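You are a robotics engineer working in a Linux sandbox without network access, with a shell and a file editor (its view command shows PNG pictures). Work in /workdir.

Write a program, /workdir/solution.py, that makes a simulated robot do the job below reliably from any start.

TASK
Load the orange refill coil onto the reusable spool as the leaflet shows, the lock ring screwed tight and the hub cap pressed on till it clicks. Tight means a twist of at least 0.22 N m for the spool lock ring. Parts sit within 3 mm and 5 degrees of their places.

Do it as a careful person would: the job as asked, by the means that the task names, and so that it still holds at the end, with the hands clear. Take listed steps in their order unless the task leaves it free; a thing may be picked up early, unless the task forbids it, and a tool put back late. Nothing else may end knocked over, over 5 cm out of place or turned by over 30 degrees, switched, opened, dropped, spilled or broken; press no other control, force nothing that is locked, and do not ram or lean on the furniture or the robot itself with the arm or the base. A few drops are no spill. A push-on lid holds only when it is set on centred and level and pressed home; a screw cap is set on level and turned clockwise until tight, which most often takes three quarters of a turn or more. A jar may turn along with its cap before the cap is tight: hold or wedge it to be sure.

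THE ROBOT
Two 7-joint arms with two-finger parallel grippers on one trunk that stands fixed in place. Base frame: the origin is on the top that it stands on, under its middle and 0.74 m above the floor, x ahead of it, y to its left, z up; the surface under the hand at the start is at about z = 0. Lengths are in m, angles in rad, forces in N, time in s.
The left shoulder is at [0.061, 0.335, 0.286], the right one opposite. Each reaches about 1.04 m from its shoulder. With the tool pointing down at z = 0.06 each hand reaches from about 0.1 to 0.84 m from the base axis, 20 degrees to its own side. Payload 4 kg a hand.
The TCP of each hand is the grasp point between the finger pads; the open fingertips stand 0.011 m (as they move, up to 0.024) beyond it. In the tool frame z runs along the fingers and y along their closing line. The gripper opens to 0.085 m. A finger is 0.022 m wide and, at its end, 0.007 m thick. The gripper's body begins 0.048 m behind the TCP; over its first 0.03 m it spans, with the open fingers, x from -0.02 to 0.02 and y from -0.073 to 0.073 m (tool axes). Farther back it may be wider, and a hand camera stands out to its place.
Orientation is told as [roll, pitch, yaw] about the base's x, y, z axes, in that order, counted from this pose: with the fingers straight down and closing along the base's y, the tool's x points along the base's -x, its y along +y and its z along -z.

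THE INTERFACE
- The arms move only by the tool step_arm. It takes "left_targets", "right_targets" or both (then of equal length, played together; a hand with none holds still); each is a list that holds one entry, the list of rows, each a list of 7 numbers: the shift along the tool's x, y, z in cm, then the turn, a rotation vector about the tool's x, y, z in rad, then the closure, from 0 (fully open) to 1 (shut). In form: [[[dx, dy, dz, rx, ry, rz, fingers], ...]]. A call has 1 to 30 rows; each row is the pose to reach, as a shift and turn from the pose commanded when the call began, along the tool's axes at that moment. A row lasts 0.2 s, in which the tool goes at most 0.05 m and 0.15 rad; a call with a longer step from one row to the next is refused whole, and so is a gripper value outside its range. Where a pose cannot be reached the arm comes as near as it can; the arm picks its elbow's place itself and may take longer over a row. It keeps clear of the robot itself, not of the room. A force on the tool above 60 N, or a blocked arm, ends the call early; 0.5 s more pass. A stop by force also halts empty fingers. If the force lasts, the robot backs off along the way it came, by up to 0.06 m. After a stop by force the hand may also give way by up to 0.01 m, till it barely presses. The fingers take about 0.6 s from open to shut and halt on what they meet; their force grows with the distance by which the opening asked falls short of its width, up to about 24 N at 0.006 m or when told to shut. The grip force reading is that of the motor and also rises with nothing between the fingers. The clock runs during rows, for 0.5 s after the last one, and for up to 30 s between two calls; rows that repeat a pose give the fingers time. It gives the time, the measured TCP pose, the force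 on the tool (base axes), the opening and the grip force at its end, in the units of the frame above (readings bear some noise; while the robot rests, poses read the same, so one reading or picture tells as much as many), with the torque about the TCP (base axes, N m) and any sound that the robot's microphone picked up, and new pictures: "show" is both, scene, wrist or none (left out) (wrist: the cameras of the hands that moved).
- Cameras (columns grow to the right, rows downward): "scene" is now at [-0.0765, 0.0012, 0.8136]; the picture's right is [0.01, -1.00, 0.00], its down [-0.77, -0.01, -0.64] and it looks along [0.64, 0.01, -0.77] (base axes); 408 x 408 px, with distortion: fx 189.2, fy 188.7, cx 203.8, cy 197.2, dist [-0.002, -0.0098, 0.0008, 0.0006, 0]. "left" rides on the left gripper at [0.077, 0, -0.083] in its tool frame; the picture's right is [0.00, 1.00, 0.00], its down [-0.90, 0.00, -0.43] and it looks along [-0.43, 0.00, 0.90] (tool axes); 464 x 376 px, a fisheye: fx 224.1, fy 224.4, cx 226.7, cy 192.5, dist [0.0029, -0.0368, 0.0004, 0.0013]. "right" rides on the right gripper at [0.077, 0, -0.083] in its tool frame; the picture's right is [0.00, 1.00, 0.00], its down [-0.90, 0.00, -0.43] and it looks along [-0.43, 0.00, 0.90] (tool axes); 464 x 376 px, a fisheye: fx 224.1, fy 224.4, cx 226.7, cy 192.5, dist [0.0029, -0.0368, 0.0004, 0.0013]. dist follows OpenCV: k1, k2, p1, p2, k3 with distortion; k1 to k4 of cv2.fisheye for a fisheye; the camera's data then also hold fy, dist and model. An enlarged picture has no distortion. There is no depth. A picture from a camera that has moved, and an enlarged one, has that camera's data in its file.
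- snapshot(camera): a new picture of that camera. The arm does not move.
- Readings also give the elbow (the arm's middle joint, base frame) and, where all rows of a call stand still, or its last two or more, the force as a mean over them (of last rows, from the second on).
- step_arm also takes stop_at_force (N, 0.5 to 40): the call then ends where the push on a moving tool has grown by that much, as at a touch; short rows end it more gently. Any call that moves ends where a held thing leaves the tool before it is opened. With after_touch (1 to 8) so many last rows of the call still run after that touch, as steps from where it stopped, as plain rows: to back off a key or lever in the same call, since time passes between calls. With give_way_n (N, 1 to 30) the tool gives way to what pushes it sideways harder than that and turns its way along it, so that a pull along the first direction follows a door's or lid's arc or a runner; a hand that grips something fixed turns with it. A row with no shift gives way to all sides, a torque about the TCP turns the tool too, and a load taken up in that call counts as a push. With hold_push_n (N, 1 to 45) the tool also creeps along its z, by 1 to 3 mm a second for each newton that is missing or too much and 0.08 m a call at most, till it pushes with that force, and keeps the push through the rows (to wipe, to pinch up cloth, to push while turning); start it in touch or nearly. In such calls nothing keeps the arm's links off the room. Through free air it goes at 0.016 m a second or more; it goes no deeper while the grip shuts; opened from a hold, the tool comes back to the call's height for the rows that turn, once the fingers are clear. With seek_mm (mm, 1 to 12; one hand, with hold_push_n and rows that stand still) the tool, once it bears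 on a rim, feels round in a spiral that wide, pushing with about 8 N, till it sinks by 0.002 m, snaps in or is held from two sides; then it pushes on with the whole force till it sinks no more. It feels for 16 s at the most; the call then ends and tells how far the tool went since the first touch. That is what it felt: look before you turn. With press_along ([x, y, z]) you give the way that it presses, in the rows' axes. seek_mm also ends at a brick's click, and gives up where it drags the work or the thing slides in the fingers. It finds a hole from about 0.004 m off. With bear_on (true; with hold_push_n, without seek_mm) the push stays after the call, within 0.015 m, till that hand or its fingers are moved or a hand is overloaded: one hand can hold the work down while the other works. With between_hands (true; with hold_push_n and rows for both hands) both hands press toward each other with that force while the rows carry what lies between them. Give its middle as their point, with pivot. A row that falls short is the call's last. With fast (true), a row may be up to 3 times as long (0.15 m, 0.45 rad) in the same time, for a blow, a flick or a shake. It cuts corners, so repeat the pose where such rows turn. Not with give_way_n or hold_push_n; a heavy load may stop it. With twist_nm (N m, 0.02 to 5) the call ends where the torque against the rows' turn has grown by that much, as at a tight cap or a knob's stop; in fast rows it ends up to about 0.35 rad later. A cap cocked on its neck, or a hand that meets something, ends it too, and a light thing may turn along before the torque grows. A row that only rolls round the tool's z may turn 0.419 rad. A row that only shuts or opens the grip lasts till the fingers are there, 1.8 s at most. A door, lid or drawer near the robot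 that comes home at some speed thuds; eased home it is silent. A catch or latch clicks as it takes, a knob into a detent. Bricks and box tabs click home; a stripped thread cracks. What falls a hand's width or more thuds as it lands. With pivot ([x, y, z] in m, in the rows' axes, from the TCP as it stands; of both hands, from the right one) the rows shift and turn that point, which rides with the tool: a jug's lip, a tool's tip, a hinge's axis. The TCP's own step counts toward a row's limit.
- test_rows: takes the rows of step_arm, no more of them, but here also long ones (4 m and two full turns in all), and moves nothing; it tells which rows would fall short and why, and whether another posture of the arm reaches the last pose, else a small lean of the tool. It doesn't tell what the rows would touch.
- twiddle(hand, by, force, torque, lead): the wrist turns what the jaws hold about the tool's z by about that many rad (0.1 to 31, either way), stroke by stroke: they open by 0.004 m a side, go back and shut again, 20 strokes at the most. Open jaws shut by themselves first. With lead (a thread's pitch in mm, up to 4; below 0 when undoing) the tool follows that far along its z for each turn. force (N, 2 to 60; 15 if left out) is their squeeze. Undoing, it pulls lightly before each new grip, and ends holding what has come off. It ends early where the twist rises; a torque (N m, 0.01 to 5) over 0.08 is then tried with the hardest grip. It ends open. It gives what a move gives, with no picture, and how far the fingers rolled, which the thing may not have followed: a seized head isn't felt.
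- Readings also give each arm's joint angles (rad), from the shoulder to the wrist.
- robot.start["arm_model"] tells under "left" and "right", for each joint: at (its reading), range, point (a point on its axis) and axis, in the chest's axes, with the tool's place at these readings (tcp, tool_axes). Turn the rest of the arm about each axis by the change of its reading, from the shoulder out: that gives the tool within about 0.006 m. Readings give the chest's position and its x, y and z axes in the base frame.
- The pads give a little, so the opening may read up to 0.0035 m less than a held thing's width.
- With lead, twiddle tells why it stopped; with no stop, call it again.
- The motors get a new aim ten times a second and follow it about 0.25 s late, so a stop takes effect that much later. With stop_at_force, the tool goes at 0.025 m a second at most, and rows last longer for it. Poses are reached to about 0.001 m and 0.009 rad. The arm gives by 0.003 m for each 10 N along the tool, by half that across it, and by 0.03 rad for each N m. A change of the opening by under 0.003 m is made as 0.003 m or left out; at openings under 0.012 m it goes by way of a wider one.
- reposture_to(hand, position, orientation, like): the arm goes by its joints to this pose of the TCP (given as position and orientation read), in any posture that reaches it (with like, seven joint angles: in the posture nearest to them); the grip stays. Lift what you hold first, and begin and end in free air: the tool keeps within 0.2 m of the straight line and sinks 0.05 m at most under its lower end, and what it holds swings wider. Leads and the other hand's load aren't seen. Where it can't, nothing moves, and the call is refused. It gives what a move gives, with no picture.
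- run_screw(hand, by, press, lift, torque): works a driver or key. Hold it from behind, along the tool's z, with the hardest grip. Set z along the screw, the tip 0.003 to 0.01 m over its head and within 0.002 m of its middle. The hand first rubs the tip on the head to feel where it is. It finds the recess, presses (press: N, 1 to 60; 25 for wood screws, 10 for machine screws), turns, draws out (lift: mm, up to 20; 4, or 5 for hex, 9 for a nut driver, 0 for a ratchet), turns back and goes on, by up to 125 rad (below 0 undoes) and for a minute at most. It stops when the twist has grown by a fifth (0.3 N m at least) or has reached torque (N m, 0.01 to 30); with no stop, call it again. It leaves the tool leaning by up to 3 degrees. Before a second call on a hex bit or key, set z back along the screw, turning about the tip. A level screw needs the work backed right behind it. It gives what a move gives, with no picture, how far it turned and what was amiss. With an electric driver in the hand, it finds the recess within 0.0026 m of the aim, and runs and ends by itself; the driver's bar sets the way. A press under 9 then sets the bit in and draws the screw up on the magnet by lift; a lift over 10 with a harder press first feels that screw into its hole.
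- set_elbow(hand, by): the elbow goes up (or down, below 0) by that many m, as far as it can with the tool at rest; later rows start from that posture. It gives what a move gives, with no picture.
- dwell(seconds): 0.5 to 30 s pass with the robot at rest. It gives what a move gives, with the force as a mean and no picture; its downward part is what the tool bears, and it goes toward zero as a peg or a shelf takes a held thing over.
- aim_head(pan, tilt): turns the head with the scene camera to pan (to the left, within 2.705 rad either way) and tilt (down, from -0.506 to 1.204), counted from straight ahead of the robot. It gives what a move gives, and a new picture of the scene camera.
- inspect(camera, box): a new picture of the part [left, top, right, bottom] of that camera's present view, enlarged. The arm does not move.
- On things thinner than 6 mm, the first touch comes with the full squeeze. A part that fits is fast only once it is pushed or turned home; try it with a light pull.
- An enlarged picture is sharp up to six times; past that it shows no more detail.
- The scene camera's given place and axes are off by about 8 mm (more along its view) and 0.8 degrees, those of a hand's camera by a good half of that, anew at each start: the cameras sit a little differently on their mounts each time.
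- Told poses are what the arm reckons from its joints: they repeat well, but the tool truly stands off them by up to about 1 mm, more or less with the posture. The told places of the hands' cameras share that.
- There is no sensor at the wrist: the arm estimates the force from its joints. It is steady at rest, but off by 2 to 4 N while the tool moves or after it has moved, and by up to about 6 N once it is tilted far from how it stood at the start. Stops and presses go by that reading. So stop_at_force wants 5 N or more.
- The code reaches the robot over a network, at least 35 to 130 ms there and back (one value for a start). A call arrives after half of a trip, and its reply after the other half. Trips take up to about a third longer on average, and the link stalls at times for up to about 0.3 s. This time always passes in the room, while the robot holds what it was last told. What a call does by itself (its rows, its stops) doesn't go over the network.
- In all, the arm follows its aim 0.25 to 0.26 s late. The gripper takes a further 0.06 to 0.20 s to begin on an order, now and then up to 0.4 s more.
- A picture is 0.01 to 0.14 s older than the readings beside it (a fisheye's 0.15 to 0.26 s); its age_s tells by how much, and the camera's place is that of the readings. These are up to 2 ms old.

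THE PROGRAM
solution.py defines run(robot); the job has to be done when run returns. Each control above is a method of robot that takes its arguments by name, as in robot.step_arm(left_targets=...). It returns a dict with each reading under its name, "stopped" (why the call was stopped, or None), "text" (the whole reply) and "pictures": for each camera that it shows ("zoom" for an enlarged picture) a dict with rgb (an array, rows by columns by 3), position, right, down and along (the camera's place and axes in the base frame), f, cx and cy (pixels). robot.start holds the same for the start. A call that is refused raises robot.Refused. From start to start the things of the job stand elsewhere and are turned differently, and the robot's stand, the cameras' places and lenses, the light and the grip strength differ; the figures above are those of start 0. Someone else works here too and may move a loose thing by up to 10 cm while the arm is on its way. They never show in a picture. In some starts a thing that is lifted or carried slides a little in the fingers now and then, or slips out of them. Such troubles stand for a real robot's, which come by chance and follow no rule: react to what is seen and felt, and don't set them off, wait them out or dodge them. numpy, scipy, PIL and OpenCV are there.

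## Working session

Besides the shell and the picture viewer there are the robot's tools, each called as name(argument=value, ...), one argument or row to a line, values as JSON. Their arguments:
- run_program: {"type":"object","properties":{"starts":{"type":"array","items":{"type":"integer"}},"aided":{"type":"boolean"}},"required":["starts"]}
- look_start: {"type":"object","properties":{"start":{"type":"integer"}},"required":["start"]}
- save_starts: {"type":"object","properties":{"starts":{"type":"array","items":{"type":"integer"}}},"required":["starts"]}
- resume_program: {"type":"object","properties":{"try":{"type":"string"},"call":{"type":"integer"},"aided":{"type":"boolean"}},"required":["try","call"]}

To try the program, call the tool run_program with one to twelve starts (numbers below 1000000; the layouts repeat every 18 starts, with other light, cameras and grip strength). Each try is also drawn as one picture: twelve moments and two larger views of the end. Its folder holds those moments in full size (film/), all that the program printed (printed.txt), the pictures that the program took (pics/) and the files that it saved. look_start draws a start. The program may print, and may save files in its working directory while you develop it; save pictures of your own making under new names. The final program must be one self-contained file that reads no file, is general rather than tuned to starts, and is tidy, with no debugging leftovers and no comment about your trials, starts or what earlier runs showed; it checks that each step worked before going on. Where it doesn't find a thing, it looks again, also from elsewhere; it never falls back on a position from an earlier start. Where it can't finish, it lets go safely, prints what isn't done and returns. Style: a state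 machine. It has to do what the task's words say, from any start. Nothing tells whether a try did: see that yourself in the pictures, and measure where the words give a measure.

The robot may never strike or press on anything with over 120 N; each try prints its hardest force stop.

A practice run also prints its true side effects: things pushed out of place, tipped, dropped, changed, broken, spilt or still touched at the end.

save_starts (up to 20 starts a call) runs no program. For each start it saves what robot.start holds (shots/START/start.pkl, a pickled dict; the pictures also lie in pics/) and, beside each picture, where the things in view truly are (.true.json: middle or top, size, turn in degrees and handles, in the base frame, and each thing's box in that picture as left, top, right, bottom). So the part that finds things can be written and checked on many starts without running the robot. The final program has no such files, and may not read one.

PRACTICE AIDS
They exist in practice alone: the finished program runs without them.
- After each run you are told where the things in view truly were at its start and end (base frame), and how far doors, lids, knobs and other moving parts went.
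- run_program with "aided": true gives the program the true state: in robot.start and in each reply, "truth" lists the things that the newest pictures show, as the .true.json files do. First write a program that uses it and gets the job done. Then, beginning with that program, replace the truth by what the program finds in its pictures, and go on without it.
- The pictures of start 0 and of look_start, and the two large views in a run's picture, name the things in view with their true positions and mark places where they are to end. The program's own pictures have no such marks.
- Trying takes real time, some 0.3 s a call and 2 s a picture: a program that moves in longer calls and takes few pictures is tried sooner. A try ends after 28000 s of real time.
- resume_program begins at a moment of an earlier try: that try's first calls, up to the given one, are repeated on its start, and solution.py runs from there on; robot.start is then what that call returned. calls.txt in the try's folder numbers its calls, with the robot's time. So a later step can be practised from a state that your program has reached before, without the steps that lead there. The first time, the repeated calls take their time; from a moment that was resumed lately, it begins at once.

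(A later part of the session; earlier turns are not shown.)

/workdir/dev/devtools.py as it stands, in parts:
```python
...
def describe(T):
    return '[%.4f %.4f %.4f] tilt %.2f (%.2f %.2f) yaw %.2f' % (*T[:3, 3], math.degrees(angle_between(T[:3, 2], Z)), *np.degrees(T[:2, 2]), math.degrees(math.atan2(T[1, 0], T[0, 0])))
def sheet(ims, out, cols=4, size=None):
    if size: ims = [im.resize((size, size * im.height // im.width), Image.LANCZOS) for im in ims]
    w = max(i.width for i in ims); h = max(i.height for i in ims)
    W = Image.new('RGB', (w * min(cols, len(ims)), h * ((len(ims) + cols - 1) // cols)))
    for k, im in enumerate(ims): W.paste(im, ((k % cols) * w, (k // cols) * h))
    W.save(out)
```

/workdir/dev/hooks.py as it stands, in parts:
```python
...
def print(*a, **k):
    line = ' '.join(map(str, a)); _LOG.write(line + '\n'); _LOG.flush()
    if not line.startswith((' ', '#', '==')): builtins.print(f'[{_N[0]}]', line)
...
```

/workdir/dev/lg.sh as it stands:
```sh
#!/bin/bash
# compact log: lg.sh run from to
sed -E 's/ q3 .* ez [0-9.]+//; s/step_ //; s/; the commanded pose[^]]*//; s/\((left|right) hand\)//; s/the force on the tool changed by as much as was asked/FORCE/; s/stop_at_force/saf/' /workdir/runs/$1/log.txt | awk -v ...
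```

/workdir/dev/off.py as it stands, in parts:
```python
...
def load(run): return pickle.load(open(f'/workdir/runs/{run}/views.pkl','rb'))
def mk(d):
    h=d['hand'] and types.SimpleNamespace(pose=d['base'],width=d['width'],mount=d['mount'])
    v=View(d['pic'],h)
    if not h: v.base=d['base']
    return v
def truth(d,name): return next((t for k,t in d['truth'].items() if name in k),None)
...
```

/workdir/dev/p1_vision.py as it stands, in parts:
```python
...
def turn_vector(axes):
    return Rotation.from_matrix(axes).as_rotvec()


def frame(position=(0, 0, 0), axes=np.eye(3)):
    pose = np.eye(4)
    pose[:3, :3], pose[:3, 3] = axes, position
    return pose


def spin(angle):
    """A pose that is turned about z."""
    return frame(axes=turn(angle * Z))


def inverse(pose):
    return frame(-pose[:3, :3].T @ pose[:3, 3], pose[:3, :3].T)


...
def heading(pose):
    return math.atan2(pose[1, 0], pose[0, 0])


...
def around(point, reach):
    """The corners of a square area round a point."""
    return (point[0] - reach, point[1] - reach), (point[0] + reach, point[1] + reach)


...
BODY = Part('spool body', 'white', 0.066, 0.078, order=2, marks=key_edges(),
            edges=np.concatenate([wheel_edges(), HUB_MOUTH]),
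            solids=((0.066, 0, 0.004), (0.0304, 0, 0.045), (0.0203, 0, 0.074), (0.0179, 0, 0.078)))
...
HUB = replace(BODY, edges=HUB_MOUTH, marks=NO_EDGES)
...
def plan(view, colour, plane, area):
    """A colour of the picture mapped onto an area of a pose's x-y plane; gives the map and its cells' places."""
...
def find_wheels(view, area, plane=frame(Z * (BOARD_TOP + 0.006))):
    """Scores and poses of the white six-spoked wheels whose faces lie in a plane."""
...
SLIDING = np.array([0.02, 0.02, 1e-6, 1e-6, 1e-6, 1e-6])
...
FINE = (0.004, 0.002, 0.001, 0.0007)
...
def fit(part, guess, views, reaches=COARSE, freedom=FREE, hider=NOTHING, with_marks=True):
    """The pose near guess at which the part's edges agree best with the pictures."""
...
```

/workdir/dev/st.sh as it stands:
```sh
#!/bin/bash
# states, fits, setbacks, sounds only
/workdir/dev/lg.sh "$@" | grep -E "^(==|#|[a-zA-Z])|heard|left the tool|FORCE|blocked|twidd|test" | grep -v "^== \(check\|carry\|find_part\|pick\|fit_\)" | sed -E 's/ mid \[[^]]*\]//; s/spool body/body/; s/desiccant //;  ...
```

```bash
cd /workdir/dev; ./lg.sh 020_start220 0 30; ls ../runs/020_start220/pics | head -30; cat off.py; cat devtools.py
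```

```text
== begin (refill coil) after call 0
  1 r t=0.9 [0.4211, -0.1838, 0.3703] [0.002, -0.002, 0.0] F [0.1, 0.3, 0.3] T [0.25, -0.21, 0.03] w 0.0851  
  2 repos r t=6.3 [0.4398, -0.44, 0.3705] [0.0, 0.0, -2.498] F [-1.4, 0.5, -0.4] T [0.15, -0.36, 0.13] w 0.0851 {'position': [0.44, -0.44, 0.37], 'orientation': [0.0, 0.0, -2.5], 'like': [0.3, 0.25, 0, 1.5, 0, 1.4, 0]} 
  3 l t=7.3 [0.4319, 0.1575, 0.3697] [0.0, -0.002, 0.0] F [0.3, 2.2, -2.7] T [-0.32, 0.04, 0.01] w 0.0851  
  4 repos l t=13.2 [0.4403, 0.4399, 0.3701] [0.0, 0.003, 2.499] F [-0.8, 0.1, -2.5] T [0.08, -0.16, 0.02] w 0.0851 {'position': [0.44, 0.44, 0.37], 'orientation': [0.0, 0.0, 2.5], 'like': [-0.3, 0.25, 0, 1.5, 0, 1.4, 0]} 
== find_spool (refill coil) after call 4
  5 l t=14.3 [0.4191, 0.4405, 0.2995] [-0.002, -0.005, 2.499] F [-1.4, 0.4, -1.0] T [0.01, -0.25, 0.04] w 0.0851  
  6 r t=15.4 [0.42, -0.4402, 0.299] [0.0, 0.0, -2.498] F [-0.4, 0.1, 0.6] T [0.19, -0.01, 0.22] w 0.0851  
  10 l t=20.6 [0.4812, -0.0138, 0.1483] [0.005, 0.002, 0.901] F [0.6, 1.8, -0.7] T [-0.12, 0.1, 0.08] w 0.0851  
  13 l t=22.0 [0.4821, -0.014, 0.1486] [0.003, 0.002, 0.901] F [-0.1, 1.6, -2.5] T [-0.19, -0.1, 0.05] w 0.0851  
  16 l t=25.2 [0.6274, 0.2268, 0.1491] [0.005, 0.0, 0.901] F [-0.4, 1.5, -0.7] T [-0.16, -0.22, 0.12] w 0.0851  
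  19 l t=28.1 [0.5195, 0.0007, 0.149] [0.005, 0.0, 0.901] F [-0.6, 2.2, -2.6] T [-0.21, -0.2, 0.06] w 0.0851  
  22 l t=30.4 [0.5188, 0.15, 0.1487] [0.005, 0.002, 0.901] F [1.2, 2.4, -3.6] T [-0.27, 0.14, 0.04] w 0.0851  
  25 l t=33.5 [0.5197, -0.1499, 0.1482] [0.005, 0.002, 0.901] F [-0.4, 3.7, -2.9] T [-0.5, -0.23, 0.08] w 0.0851  
refill coil: the spool body is not to be seen
== recover (refill coil) after call 27
  28 l t=34.6 [0.5198, -0.1498, 0.1487] [0.003, 0.002, 0.901] F [-0.5, 3.6, -2.9] T [-0.49, -0.25, 0.08] w 0.0851  
  29 l t=35.8 [0.5201, -0.15, 0.179] [0.003, 0.002, 0.901] F [0.2, 3.8, -1.7] T [-0.39, -0.08, 0.02] w 0.0851  
== begin (refill coil) after call 29
  30 r t=36.9 [0.4201, -0.4393, 0.3699] [0.0, 0.0, -2.498] F [-0.7, -0.2, 0.0] T [0.3, -0.21, 0.02] w 0.0851  
000_left.json
000_left.png
000_right.json
000_right.png
000_scene.json
000_scene.png
009_scene.json
009_scene.png
010_zoom.json
010_zoom.png
011_zoom.json
011_zoom.png
013_left.json
013_left.png
014_zoom.json
014_zoom.png
017_left.json
017_left.png
018_zoom.json
018_zoom.png
020_left.json
020_left.png
021_zoom.json
021_zoom.png
024_left.json
024_left.png
025_zoom.json
025_zoom.png
027_left.json
027_left.png
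# offline helpers: from off import *
import pickle, types, glob, sys, time, os
_d='/workdir/dev/'
exec(''.join(open(_d+f).read() for f in ('p1_vision.py','p2_arm.py','p3_task.py','devtools.py')))
np.set_printoptions(precision=4, suppress=True, linewidth=200)
def load(run): return pickle.load(open(f'/workdir/runs/{run}/views.pkl','rb'))
def mk(d):
    h=d['hand'] and types.SimpleNamespace(pose=d['base'],width=d['width'],mount=d['mount'])
    v=View(d['pic'],h)
    if not h: v.base=d['base']
    return v
def truth(d,name): return next((t for k,t in d['truth'].items() if name in k),None)
def part_of(name): return next(p for p in STEPS if p.name==name)
from PIL import Image, ImageDraw
def overlay(part, f, k=0, text=''):
    m = f.matches[k]; view = m.view
    im = Image.fromarray(view.lens['rgb']).convert('RGB'); d = ImageDraw.Draw(im)
    eye = apply(inverse(f.pose), view.eye)
    for u in view.project(apply(f.pose, edges_seen(part, eye)[:, 0])): d.point(tuple(u), fill=(255, 0, 255))
    for u, r in zip(m.pixels, m.misses(f.pose)):
        d.ellipse([u[0] - .7, u[1] - .7, u[0] + .7, u[1] + .7], fill=(0, 255, 0) if abs(r) < 0.00035 else (255, 0, 0))
    d.text((2, 12), f'{part.name} q={f.quality:.2f} {text}', fill=(255, 255, 0))
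    return im
def describe(T):
    return '[%.4f %.4f %.4f] tilt %.2f (%.2f %.2f) yaw %.2f' % (*T[:3, 3], math.degrees(angle_between(T[:3, 2], Z)), *np.degrees(T[:2, 2]), math.degrees(math.atan2(T[1, 0], T[0, 0])))
def sheet(ims, out, cols=4, size=None):
    if size: ims = [im.resize((size, size * im.height // im.width), Image.LANCZOS) for im in ims]
    w = max(i.width for i in ims); h = max(i.height for i in ims)
    W = Image.new('RGB', (w * min(cols, len(ims)), h * ((len(ims) + cols - 1) // cols)))
    for k, im in enumerate(ims): W.paste(im, ((k % cols) * w, (k // cols) * h))
    W.save(out)
```

```bash
cd /workdir/dev; W=220 ./st.sh 020_start215 40 100;  W=220 ./st.sh 020_start212 150 205;  W=220 ./st.sh 020_start217 45 96
```

```text
# take coil [0.5388 -0.1330 0.0085] tilt 0.66 (-0.10 -0.65) yaw 67.08 q 0.96 [1] TRUE [0.54, -0.134, 0.03] yaw 37.0 tilt 0
DROP coil at 0.035 lands ('0.027 from spool', [0.492, 0.01, 0.078], 'tilt', 53)
coil: let go
== recover (coil) after call 46
# look_at_spool body [0.5097 0.0321 0.0094] tilt 0.00 (-0.00 -0.00) yaw -1.17 q 1.00 [2] TRUE [0.51, 0.032, 0.048] yaw 90.0 tilt 0
# best 0.1s coil [0.5089 0.0346 0.0235] tilt 3.68 (0.93 -3.56) yaw 0.26 q 0.27 [3] TRUE [0.432, -0.094, 0.03] yaw -99.0 tilt 180
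== measure_part (coil) after call 55
# best 0.2s coil [0.4324 -0.0940 0.0083] tilt 0.59 (-0.57 0.12) yaw 111.36 q 0.95 [4] TRUE [0.432, -0.094, 0.03] yaw -99.0 tilt 180
# take it right cost 0.00 of best 0.00 twist, lean (-1.363671349104619, array([-0.002, -0.01 ,  0.   ]))
# take coil [0.4329 -0.0939 0.0087] tilt 0.76 (-0.75 0.10) yaw 111.47 q 0.97 [5] TRUE [0.432, -0.094, 0.03] yaw -99.0 tilt 180
# measure_grip coil [0.5086 0.0319 0.0975] tilt 0.28 (-0.28 -0.00) yaw 119.77 q 0.95 [6] TRUE [0.509, 0.032, 0.119] yaw -90.0 tilt 180
# look_at_spool body [0.5094 0.0316 0.0093] tilt 0.00 (0.00 0.00) yaw 0.16 q 0.99 [7] TRUE [0.509, 0.031, 0.048] yaw 90.0 tilt 0
# best 0.2s coil [0.5099 0.0312 0.0129] tilt 1.21 (-1.18 0.23) yaw 4.77 q 0.92 [8] TRUE [0.509, 0.031, 0.034] yaw -85.0 tilt 180
== measure_part (top flange) after call 81
# best 0.1s top flange [0.6451 0.2085 0.0094] tilt 6.29 (6.27 -0.06) yaw 109.64 q 0.98 [9] TRUE [0.646, 0.209, 0.017] yaw -160.0 tilt 7
# take it left cost 0.02 of best 0.02 twist, lean (-0.5903523637059429, array([ 0.0011,  0.1097, -0.    ]))
# take top flange [0.6450 0.2088 0.0093] tilt 6.48 (6.47 -0.03) yaw 109.64 q 0.94 [10] TRUE [0.645, 0.209, 0.017] yaw -160.0 tilt 7
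DROP top flange at 0.057 lands ('0.076 from spool', [0.556, 0.092, 0.052], 'tilt', 34)
top flange: let go
== recover (top flange) after call 96
# take top flange [0.6287 0.2772 0.0113] tilt 5.77 (5.76 0.03) yaw -18.18 q 0.97 [22] TRUE [0.63, 0.278, 0.018] yaw 72.0 tilt 6
DROP top flange at 0.090 lands ('0.101 from spool', [0.553, 0.121, 0.042], 'tilt', 24)
top flange: let go
== recover (top flange) after call 156
# look_at_spool body [0.5104 0.0300 0.0093] tilt 0.00 (-0.00 -0.00) yaw -0.47 q 1.00 [23] TRUE [0.51, 0.03, 0.048] yaw 90.0 tilt 0
# best 0.1s top flange [0.5076 0.0299 0.0606] tilt 10.88 (6.78 -8.43) yaw 2.01 q 0.06 [24] TRUE [0.553, 0.121, 0.042] yaw 84.0 tilt 24
== measure_part (top flange) after call 165
# best 0.1s top flange [0.5509 0.1189 0.0345] tilt 23.64 (7.01 21.88) yaw -8.45 q 0.87 [25] TRUE [0.553, 0.121, 0.042] yaw 84.0 tilt 24
   172 test right hand would fall short: row 4, 5, 6, 7, 8, 9, 10, 11, 12, 13, 14 (row 4: joint 4 at its end (1 is at the 
   173 test right hand would fall short: row 5, 6, 7, 8, 9, 10, 11, 12, 13, 14, 15, 16 (row 5: joint 4 at its end (1 is at
   174 test right hand would fall short: row 4, 5, 6, 7, 8, 9, 10, 11, 12, 13, 14, 15, 16 (row 4: joint 4 at its end (1 is
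   175 test right hand would fall short: row 4, 5, 6, 7, 8, 9, 10, 11, 12, 13, 14 (row 4: joint 4 at its end (1 is at the 
   176 test right hand would fall short: row 4, 5, 6, 7, 8, 9, 10, 11 (row 4: joint 4 at its end (1 is at the shoulder); s
   177 test right hand would fall short: row 5, 6, 7, 8, 9, 10, 11, 12, 13, 14, 15, 16, 17, 18, 19 (row 5: joint 4 at its 
   178 test right hand would fall short: row 4, 5, 6, 7, 8, 9, 10, 11, 12 (row 4: joint 4 at its end (1 is at the shoulder
   179 test right hand would fall short: row 3, 4, 5, 6, 7, 8, 9, 10, 11 (row 3: joint 4 at its end (1 is at the shoulder)
   180 test left hand would fall short: row 9, 10, 11, 12, 13 (row 9: the arm would meet the other arm; short by 0.006 m a
   181 test left hand would fall short: row 11, 12, 13 (row 11: the arm would meet the other arm; short by 0.006 m and 0.0
   182 test right hand would fall short: row 3, 4, 5, 6, 7, 8, 9, 10, 11 (row 3: joint 4 at its end (1 is at the shoulder)
   183 test right hand would fall short: row 4, 5, 6, 7, 8, 9, 10, 11, 12, 13 (row 4: joint 4 at its end (1 is at the shou
   184 test right hand would fall short: row 2, 3, 4, 5, 6, 7, 8, 9 (row 2: joint 4 at its end (1 is at the shoulder); sho
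   185 test right hand would fall short: row 2, 3, 4, 5, 6, 7, 8, 9 (row 2: joint 4 at its end (1 is at the shoulder); sho
   186 test left hand would fall short: row 9, 10, 11 (row 9: the arm would meet the other arm; short by 0.006 m and 0.035
   187 test left hand would fall short: row 13, 14, 15, 16, 17 (row 13: the arm would meet the other arm; short by 0.007 m
   188 test left hand would fall short: row 11, 12, 13, 14, 15 (row 11: the arm would meet the other arm; short by 0.007 m
   189 test left hand would fall short: row 8, 9, 10 (row 8: the arm would meet the other arm; short by 0.007 m and 0.035 
   190 test right hand would fall short: row 5, 6, 7, 8, 9, 10, 11, 12, 13, 14, 15 (row 5: joint 4 at its end (1 is at the
   191 test left hand would fall short: row 8, 9, 10, 11, 12 (row 8: the arm would meet the other arm; short by 0.007 m an
   192 test left hand would fall short: row 12, 13, 14 (row 12: the arm would meet the other arm; short by 0.006 m and 0.0
   193 test left hand would fall short: row 8, 9, 10, 11, 12 (row 8: the arm would meet the other arm; short by 0.007 m an
   194 test left hand would fall short: row 8, 9, 10, 11, 12 (row 8: the arm would meet the other arm; short by 0.007 m an
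   195 test left hand would fall short: row 8, 9, 10, 11, 12 (row 8: the arm would meet the other arm; short by 0.007 m an
   196 test left hand would fall short: row 13, 14, 15 (row 13: the arm would meet the other arm; short by 0.006 m and 0.0
   197 test left hand would fall short: row 11, 12, 13, 14, 15 (row 11: the arm would meet the other arm; short by 0.007 m
   198 test left hand would fall short: row 13, 14, 15, 16 (row 13: the arm would meet the other arm; short by 0.017 m and
   199 test right hand would fall short: row 5, 6, 7, 8, 9, 10, 11, 12, 13, 14, 15, 16, 17, 18, 19 (row 5: joint 4 at its 
   200 test right hand would fall short: row 5, 6, 7, 8, 9, 10, 11, 12, 13, 14, 15, 16 (row 5: joint 4 at its end (1 is at
   201 test left hand would fall short: row 14, 16, 17, 18 (row 14: the arm would meet the other arm; short by 0.015 m and
   202 test left hand would fall short: row 14, 15, 16, 17, 18 (row 14: the arm would meet the other arm; short by 0.006 m
   203 test right hand would fall short: row 4, 5, 6, 7, 8, 9, 10, 11 (row 4: joint 4 at its end (1 is at the shoulder); s
top flange: the arm finds no way to take it
== recover (top flange) after call 203
DROP coil at 0.025 lands ('0.056 from spool', [0.516, -0.01, 0.067], 'tilt', 55)
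coil: let go
== recover (coil) after call 47
# look_at_spool body [0.4599 -0.0199 0.0092] tilt 0.00 (-0.00 -0.00) yaw -0.64 q 0.63 [2] TRUE [0.459, -0.02, 0.048] yaw 90.0 tilt 0
# best 0.1s coil [0.4608 -0.0216 0.0247] tilt 3.16 (-1.49 2.79) yaw -0.05 q 0.34 [3] TRUE [0.516, -0.01, 0.067] yaw -36.0 tilt 55
== measure_part (coil) after call 56
# best 0.3s coil [0.4995 -0.0133 0.0558] tilt 55.45 (46.27 9.30) yaw 7.09 q 0.94 [4] TRUE [0.516, -0.01, 0.067] yaw -36.0 tilt 55
   63 test right hand would fall short: row 4, 5, 6, 7, 8, 9, 10 (row 4: joint 6 at its end (1 is at the shoulder); short
   64 test right hand would fall short: row 6, 7, 8, 9, 10, 11, 12, 13 (row 6: joint 6 at its end (1 is at the shoulder);
   65 test right hand would fall short: row 6, 7, 8, 9, 10, 11, 12, 13 (row 6: joint 6 at its end (1 is at the shoulder);
   66 test right hand would fall short: row 7, 8, 9, 10, 11, 12, 13, 14, 15 (row 7: joint 6 at its end (1 is at the shoul
   67 test right hand would fall short: row 7, 8, 9, 10, 11, 12, 13, 14, 15 (row 7: joint 6 at its end (1 is at the shoul
   68 test right hand would fall short: row 8, 9, 10, 11, 12, 13, 14, 15, 16, 17, 18, 19 (row 8: joint 6 at its end (1 is
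   69 test right hand would fall short: row 9, 10, 11, 12, 13, 14, 15, 16, 17, 18 (row 9: joint 6 at its end (1 is at the
   70 test right hand would fall short: row 5, 6, 7, 8, 9, 10, 11 (row 5: joint 6 at its end (1 is at the shoulder); shor
   71 test right hand would fall short: row 5, 6, 7, 8, 9, 10 (row 5: joint 6 at its end (1 is at the shoulder); short by
   72 test right hand would fall short: row 5, 6, 7, 8, 9, 10, 11, 12 (row 5: joint 6 at its end (1 is at the shoulder); 
   73 test right hand would fall short: row 6, 7, 8, 9, 10, 11, 12, 13 (row 6: joint 6 at its end (1 is at the shoulder);
   74 test right hand would fall short: row 7, 8, 9, 10, 11, 12, 13, 14, 15 (row 7: joint 6 at its end (1 is at the shoul
   75 test right hand would fall short: row 7, 8, 9, 10, 11, 12, 13, 14, 15, 16 (row 7: joint 6 at its end (1 is at the s
   76 test left hand would fall short: row 7, 8, 9, 10, 11, 12, 13 (row 7: joint 6 at its end (1 is at the shoulder); sho
   77 test left hand would fall short: row 8, 9, 10, 11, 12, 13, 14 (row 8: joint 6 at its end (1 is at the shoulder); sh
   78 test left hand would fall short: row 8, 9, 10, 11, 12, 13, 14 (row 8: joint 6 at its end (1 is at the shoulder); sh
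   79 test left hand would fall short: row 10, 11, 12, 13, 14, 15 (row 10: joint 6 at its end (1 is at the shoulder); sho
   80 test left hand would fall short: row 9, 10, 11, 12, 13, 14, 15, 16 (row 9: joint 6 at its end (1 is at the shoulder
   81 test left hand would fall short: row 12, 13, 14, 15, 16, 17, 18 (row 12: joint 6 at its end (1 is at the shoulder);
   82 test left hand would fall short: row 11, 12, 13, 14, 15, 16, 17, 18, 19 (row 11: joint 6 at its end (1 is at the sh
   83 test left hand would fall short: row 7, 8, 9, 10 (row 7: joint 6 at its end (1 is at the shoulder); short by 0.026 
   84 test left hand would fall short: row 7, 8, 9, 10, 11 (row 7: joint 6 at its end (1 is at the shoulder); short by 0.
   85 test left hand would fall short: row 7, 8, 9, 10, 11, 12 (row 7: joint 6 at its end (1 is at the shoulder); short b
   86 test left hand would fall short: row 8, 9, 10, 11, 12, 13 (row 8: joint 6 at its end (1 is at the shoulder); short 
   87 test left hand would fall short: row 10, 11, 12, 13, 14, 15 (row 10: joint 6 at its end (1 is at the shoulder); sho
   88 test left hand would fall short: row 9, 10, 11, 12 (row 9: joint 6 at its end (1 is at the shoulder); short by 0.04
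   89 test left hand would fall short: row 10, 11, 12, 13, 14, 15, 16 (row 10: joint 6 at its end (1 is at the shoulder);
   90 test right hand would fall short: row 6, 7, 8, 9, 10, 11, 12 (row 6: joint 6 at its end (1 is at the shoulder); sho
   91 test right hand would fall short: row 8, 9, 10, 11, 12, 13, 14, 15, 16, 17 (row 8: joint 6 at its end (1 is at the 
   92 test left hand would fall short: row 9, 10, 11, 12, 13 (row 9: joint 6 at its end (1 is at the shoulder); short by 
   93 test left hand would fall short: row 12, 13, 14, 15, 16, 17 (row 12: joint 6 at its end (1 is at the shoulder); sho
   94 test right hand would fall short: row 6, 7, 8, 9, 10, 11, 12, 13 (row 6: joint 6 at its end (1 is at the shoulder);
coil: the arm finds no way to take it
== recover (coil) after call 94
```

```bash
cd /workdir/dev; cat > t20.py <<'E'
from off import *
V=load('020_start220')
ims=[]
for d in V[:14]:
    print(d['call'], d['hand'], d['pic']['rgb'].shape)
    ims.append(Image.fromarray(d['pic']['rgb']))
sheet(ims[:8],'/tmp/a.png',4,420)
v=mk(V[3])
print(truth(V[3],'body'))
for k in (3,5):
  v=mk(V[k])
  W=find_wheels(v,around((0.51,-0.02),0.04))
  for s,p in W:
    f=fit(BODY,frame(p[:3,3])@spin(heading(p)),[v]); h=fit(HUB,f.pose,[v],FINE[1:],SLIDING)
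    print(k,s,describe(p),describe(f.pose),f.quality,h.quality)
E
python3 t20.py
```

```text
7 None (408, 408, 3)
8 None (408, 408, 3)
8 None (408, 408, 3)
9 None (408, 408, 3)
11 left (376, 464, 3)
12 left (464, 464, 3)
14 left (376, 464, 3)
15 left (464, 464, 3)
17 left (376, 464, 3)
18 left (464, 464, 3)
20 left (376, 464, 3)
21 left (464, 464, 3)
23 left (376, 464, 3)
24 left (464, 464, 3)
{'name': 'reusable spool body', 'centre': [0.51, -0.02, 0.048], 'size': [0.132, 0.132, 0.078], 'yaw': 90.0, 'tilt': 0, 'foot_top_z': [0.009, 0.087]}
3 0.7657581 [0.4820 -0.0140 0.0110] tilt 0.00 (0.00 0.00) yaw 0.00 [0.4920 -0.0145 -0.0040] tilt 1.24 (1.24 -0.03) yaw 0.29 0.9722921914357683 0.95
```

View /tmp/a.png

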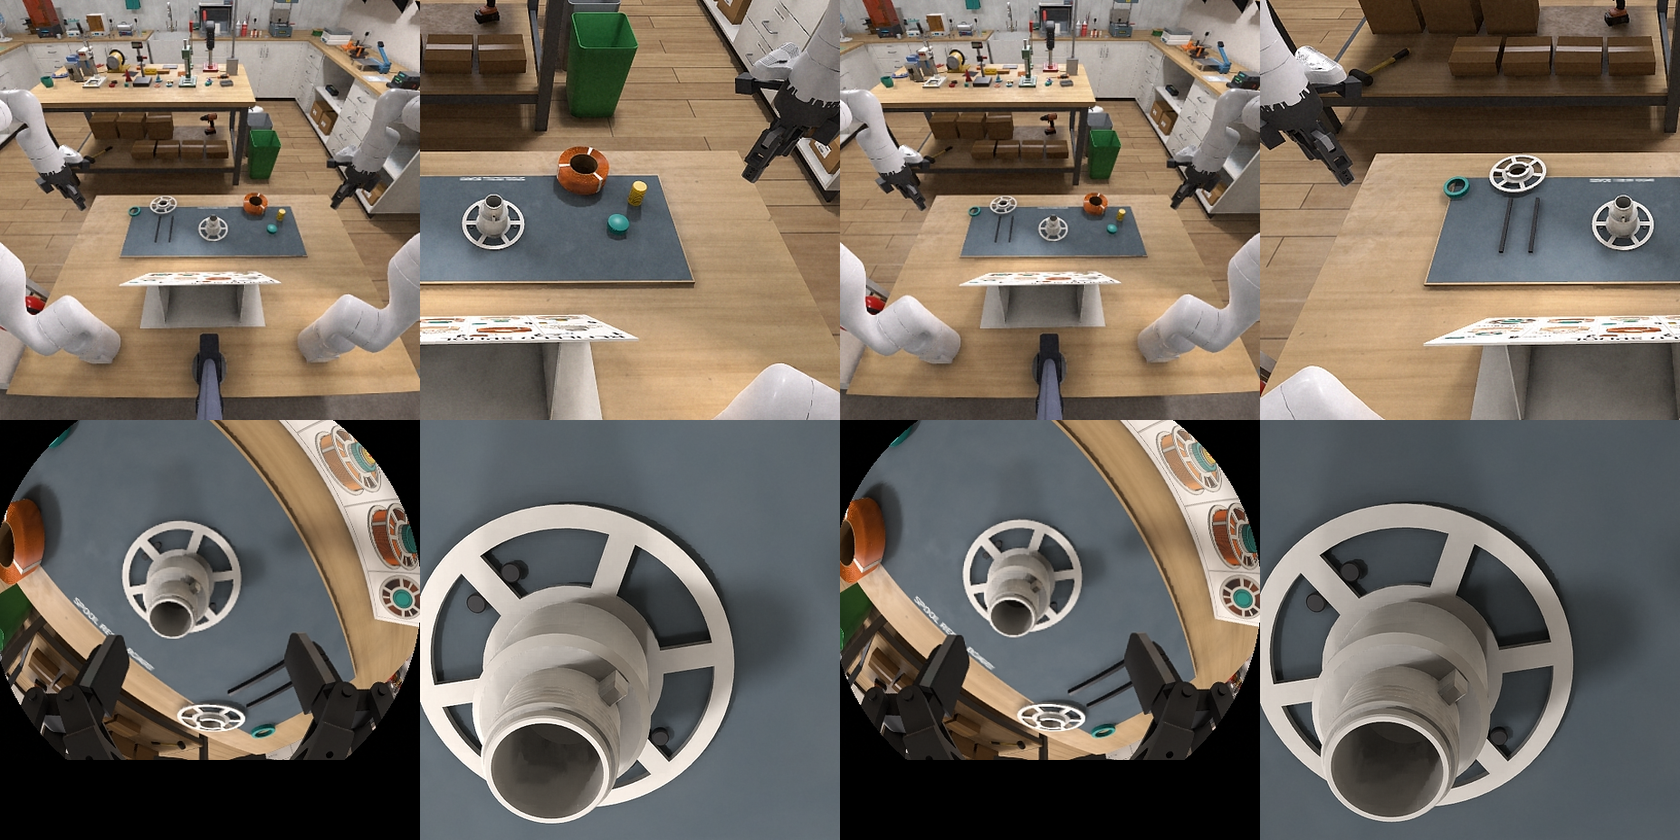

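```bash
cd /workdir/dev; cat > t20.py <<'E'
from off import *
V=load('020_start220')
for k in (4,5,6,7,10,11):
  v=mk(V[k])
  print(k, v.base[:3,3], v.mount[:3,3] if hasattr(v,'mount') else V[k]['mount'][:3,3])
  W=find_wheels(v,around((0.482,-0.014),0.09))
  for s,p in W:
    f=fit(BODY,frame(p[:3,3])@spin(heading(p)),[v]); h=fit(HUB,f.pose,[v],FINE[1:],SLIDING)
    print(k,s,describe(p),describe(f.pose),f.quality,h.quality)
v=mk(V[4])
vals,pl=plan(v,'white',frame(Z*0.015),around((0.5,-0.02),0.15))
Image.fromarray((np.clip(vals/1.6,0,1)*255).astype(np.uint8)).resize((600,600)).save('/tmp/b.png')
E
python3 t20.py
```

```text
4 [ 0.4812 -0.0138  0.1483] [ 0.0768  0.0016 -0.0828]
5 [ 0.4812 -0.0138  0.1483] [ 0.0768  0.0016 -0.0828]
6 [ 0.4821 -0.014   0.1486] [ 0.0768  0.0016 -0.0828]
7 [ 0.4821 -0.014   0.1486] [ 0.0768  0.0016 -0.0828]
10 [0.5195 0.0007 0.149 ] [ 0.0768  0.0016 -0.0828]
11 [0.5195 0.0007 0.149 ] [ 0.0768  0.0016 -0.0828]
```

View /tmp/b.png

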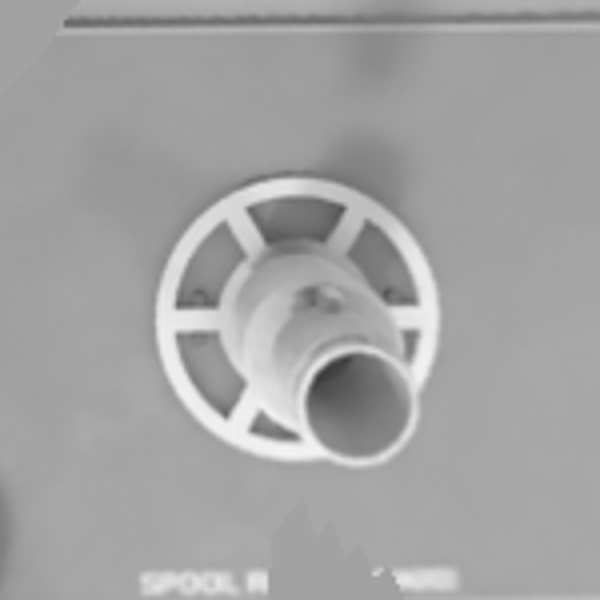

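```bash
cd /workdir/dev; python3 - <<'E'
from off import *
# distribution of the mounts' errors so far
rows=[]
for f in sorted(glob.glob('/workdir/runs/0[12]*/states.pkl')):
    S=pickle.load(open(f,'rb')); ks=sorted(S)
    if ks[0]!=0: continue
    a,b=S[ks[0]],S[ks[-1]]
    for h in ('left','right'):
        d=inverse(a[h]['mount'])@b[h]['mount']
        if np.abs(d[:3,3]).max()>0: rows.append(np.r_[1000*d[:3,3],np.degrees(turn_vector(d[:3,:3]))])
    if 'scene_error' in b: print(f.split('/')[3], (1000*b['scene_error']).round(), end='; ')
rows=np.array(rows); print(); print(len(rows), rows.std(0), np.abs(rows).max(0))
E
grep -B3 "slipped out\|shifted in the" ../runs/01[3-9]*/log.txt ../runs/02*/log.txt | grep -E "slipped|shifted" | sed 's/.*runs.//' | head -40
for f in ../runs/0[12]*/log.txt; do awk -v f=$f '/^==/{s=$2" "$3" "$4} /slipped out|shifted in the/{print f, s}' $f; done | sed 's/.*runs.//'
```

```text
012_start0 [-0. 22.  0.]; 012_start1 [-12.   4.   0.]; 012_start13 [2. 4. 0.]; 012_start6 [-20.  -2.   0.]; 013_start10 [-13.  20.   0.]; 013_start11 [-16.  20.   0.]; 013_start12 [15.  6.  0.]; 013_start14 [ 1. -0.  0.]; 013_start15 [ 4. 10.  0.]; 013_start2 [-0.  6.  0.]; 013_start3 [ 7. 22.  0.]; 013_start4 [10. 14.  0.]; 013_start5 [ 8. -8.  0.]; 013_start7 [-24. -12.   0.]; 013_start8 [0. 0. 0.]; 013_start9 [-16. -12.   0.]; 015_start100 [-9. 13.  0.]; 015_start101 [-26.   3.   0.]; 015_start102 [11. -8.  0.]; 015_start103 [-2. 24.  0.]; 015_start104 [-26.   0.   0.]; 015_start105 [-0. 16.  0.]; 015_start106 [ 2. -3.  0.]; 015_start108 [-4. -6.  0.]; 015_start116 [ 2. -7.  0.]; 015_start16 [-19.  11.   0.]; 015_start17 [0. 2. 0.]; 015_start8 [2. 2. 0.]; 013_start11/log.txt:desiccant capsule: it slipped out of the fingers
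013_start12/log.txt:refill coil: it slipped out of the fingers
013_start15/log.txt:lock ring: it slipped out of the fingers
013_start4/log.txt:top flange: it slipped out of the fingers
015_start101/log.txt:lock ring: it has shifted in the fingers
015_start101/log.txt:lock ring: it has shifted in the fingers
015_start101/log.txt:lock ring: it has shifted in the fingers
015_start101/log.txt:lock ring: it has shifted in the fingers
015_start101/log.txt:lock ring: it has shifted in the fingers
015_start104/log.txt:lock ring: it has shifted in the fingers
015_start104/log.txt:lock ring: it has shifted in the fingers
015_start104/log.txt:lock ring: it has shifted in the fingers
015_start104/log.txt:lock ring: it has shifted in the fingers
015_start104/log.txt:lock ring: it has shifted in the fingers
019_start206/log.txt:refill coil: it slipped out of the fingers
020_start212/log.txt:refill coil: it slipped out of the fingers
020_start212/log.txt:refill coil: it slipped out of the fingers
020_start222/log.txt:refill coil: it slipped out of the fingers
013_start11/log.txt carry (desiccant capsule)
013_start12/log.txt carry (refill coil)
013_start15/log.txt carry (lock ring)
013_start4/log.txt pick (top flange)
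015_start101/log.txt carry (lock ring)
015_start101/log.txt carry (lock ring)
015_start101/log.txt carry (lock ring)
015_start101/log.txt carry (lock ring)
015_start101/log.txt carry (lock ring)
015_start104/log.txt carry (lock ring)
015_start104/log.txt carry (lock ring)
015_start104/log.txt carry (lock ring)
015_start104/log.txt carry (lock ring)
015_start104/log.txt carry (lock ring)
019_start206/log.txt pick (refill coil)
020_start212/log.txt pick (refill coil)
020_start212/log.txt pick (refill coil)
020_start222/log.txt pick (refill coil)Traceback (most recent call last):
  File "<stdin>", line 5, in <module>
EOFError: Ran out of input
```

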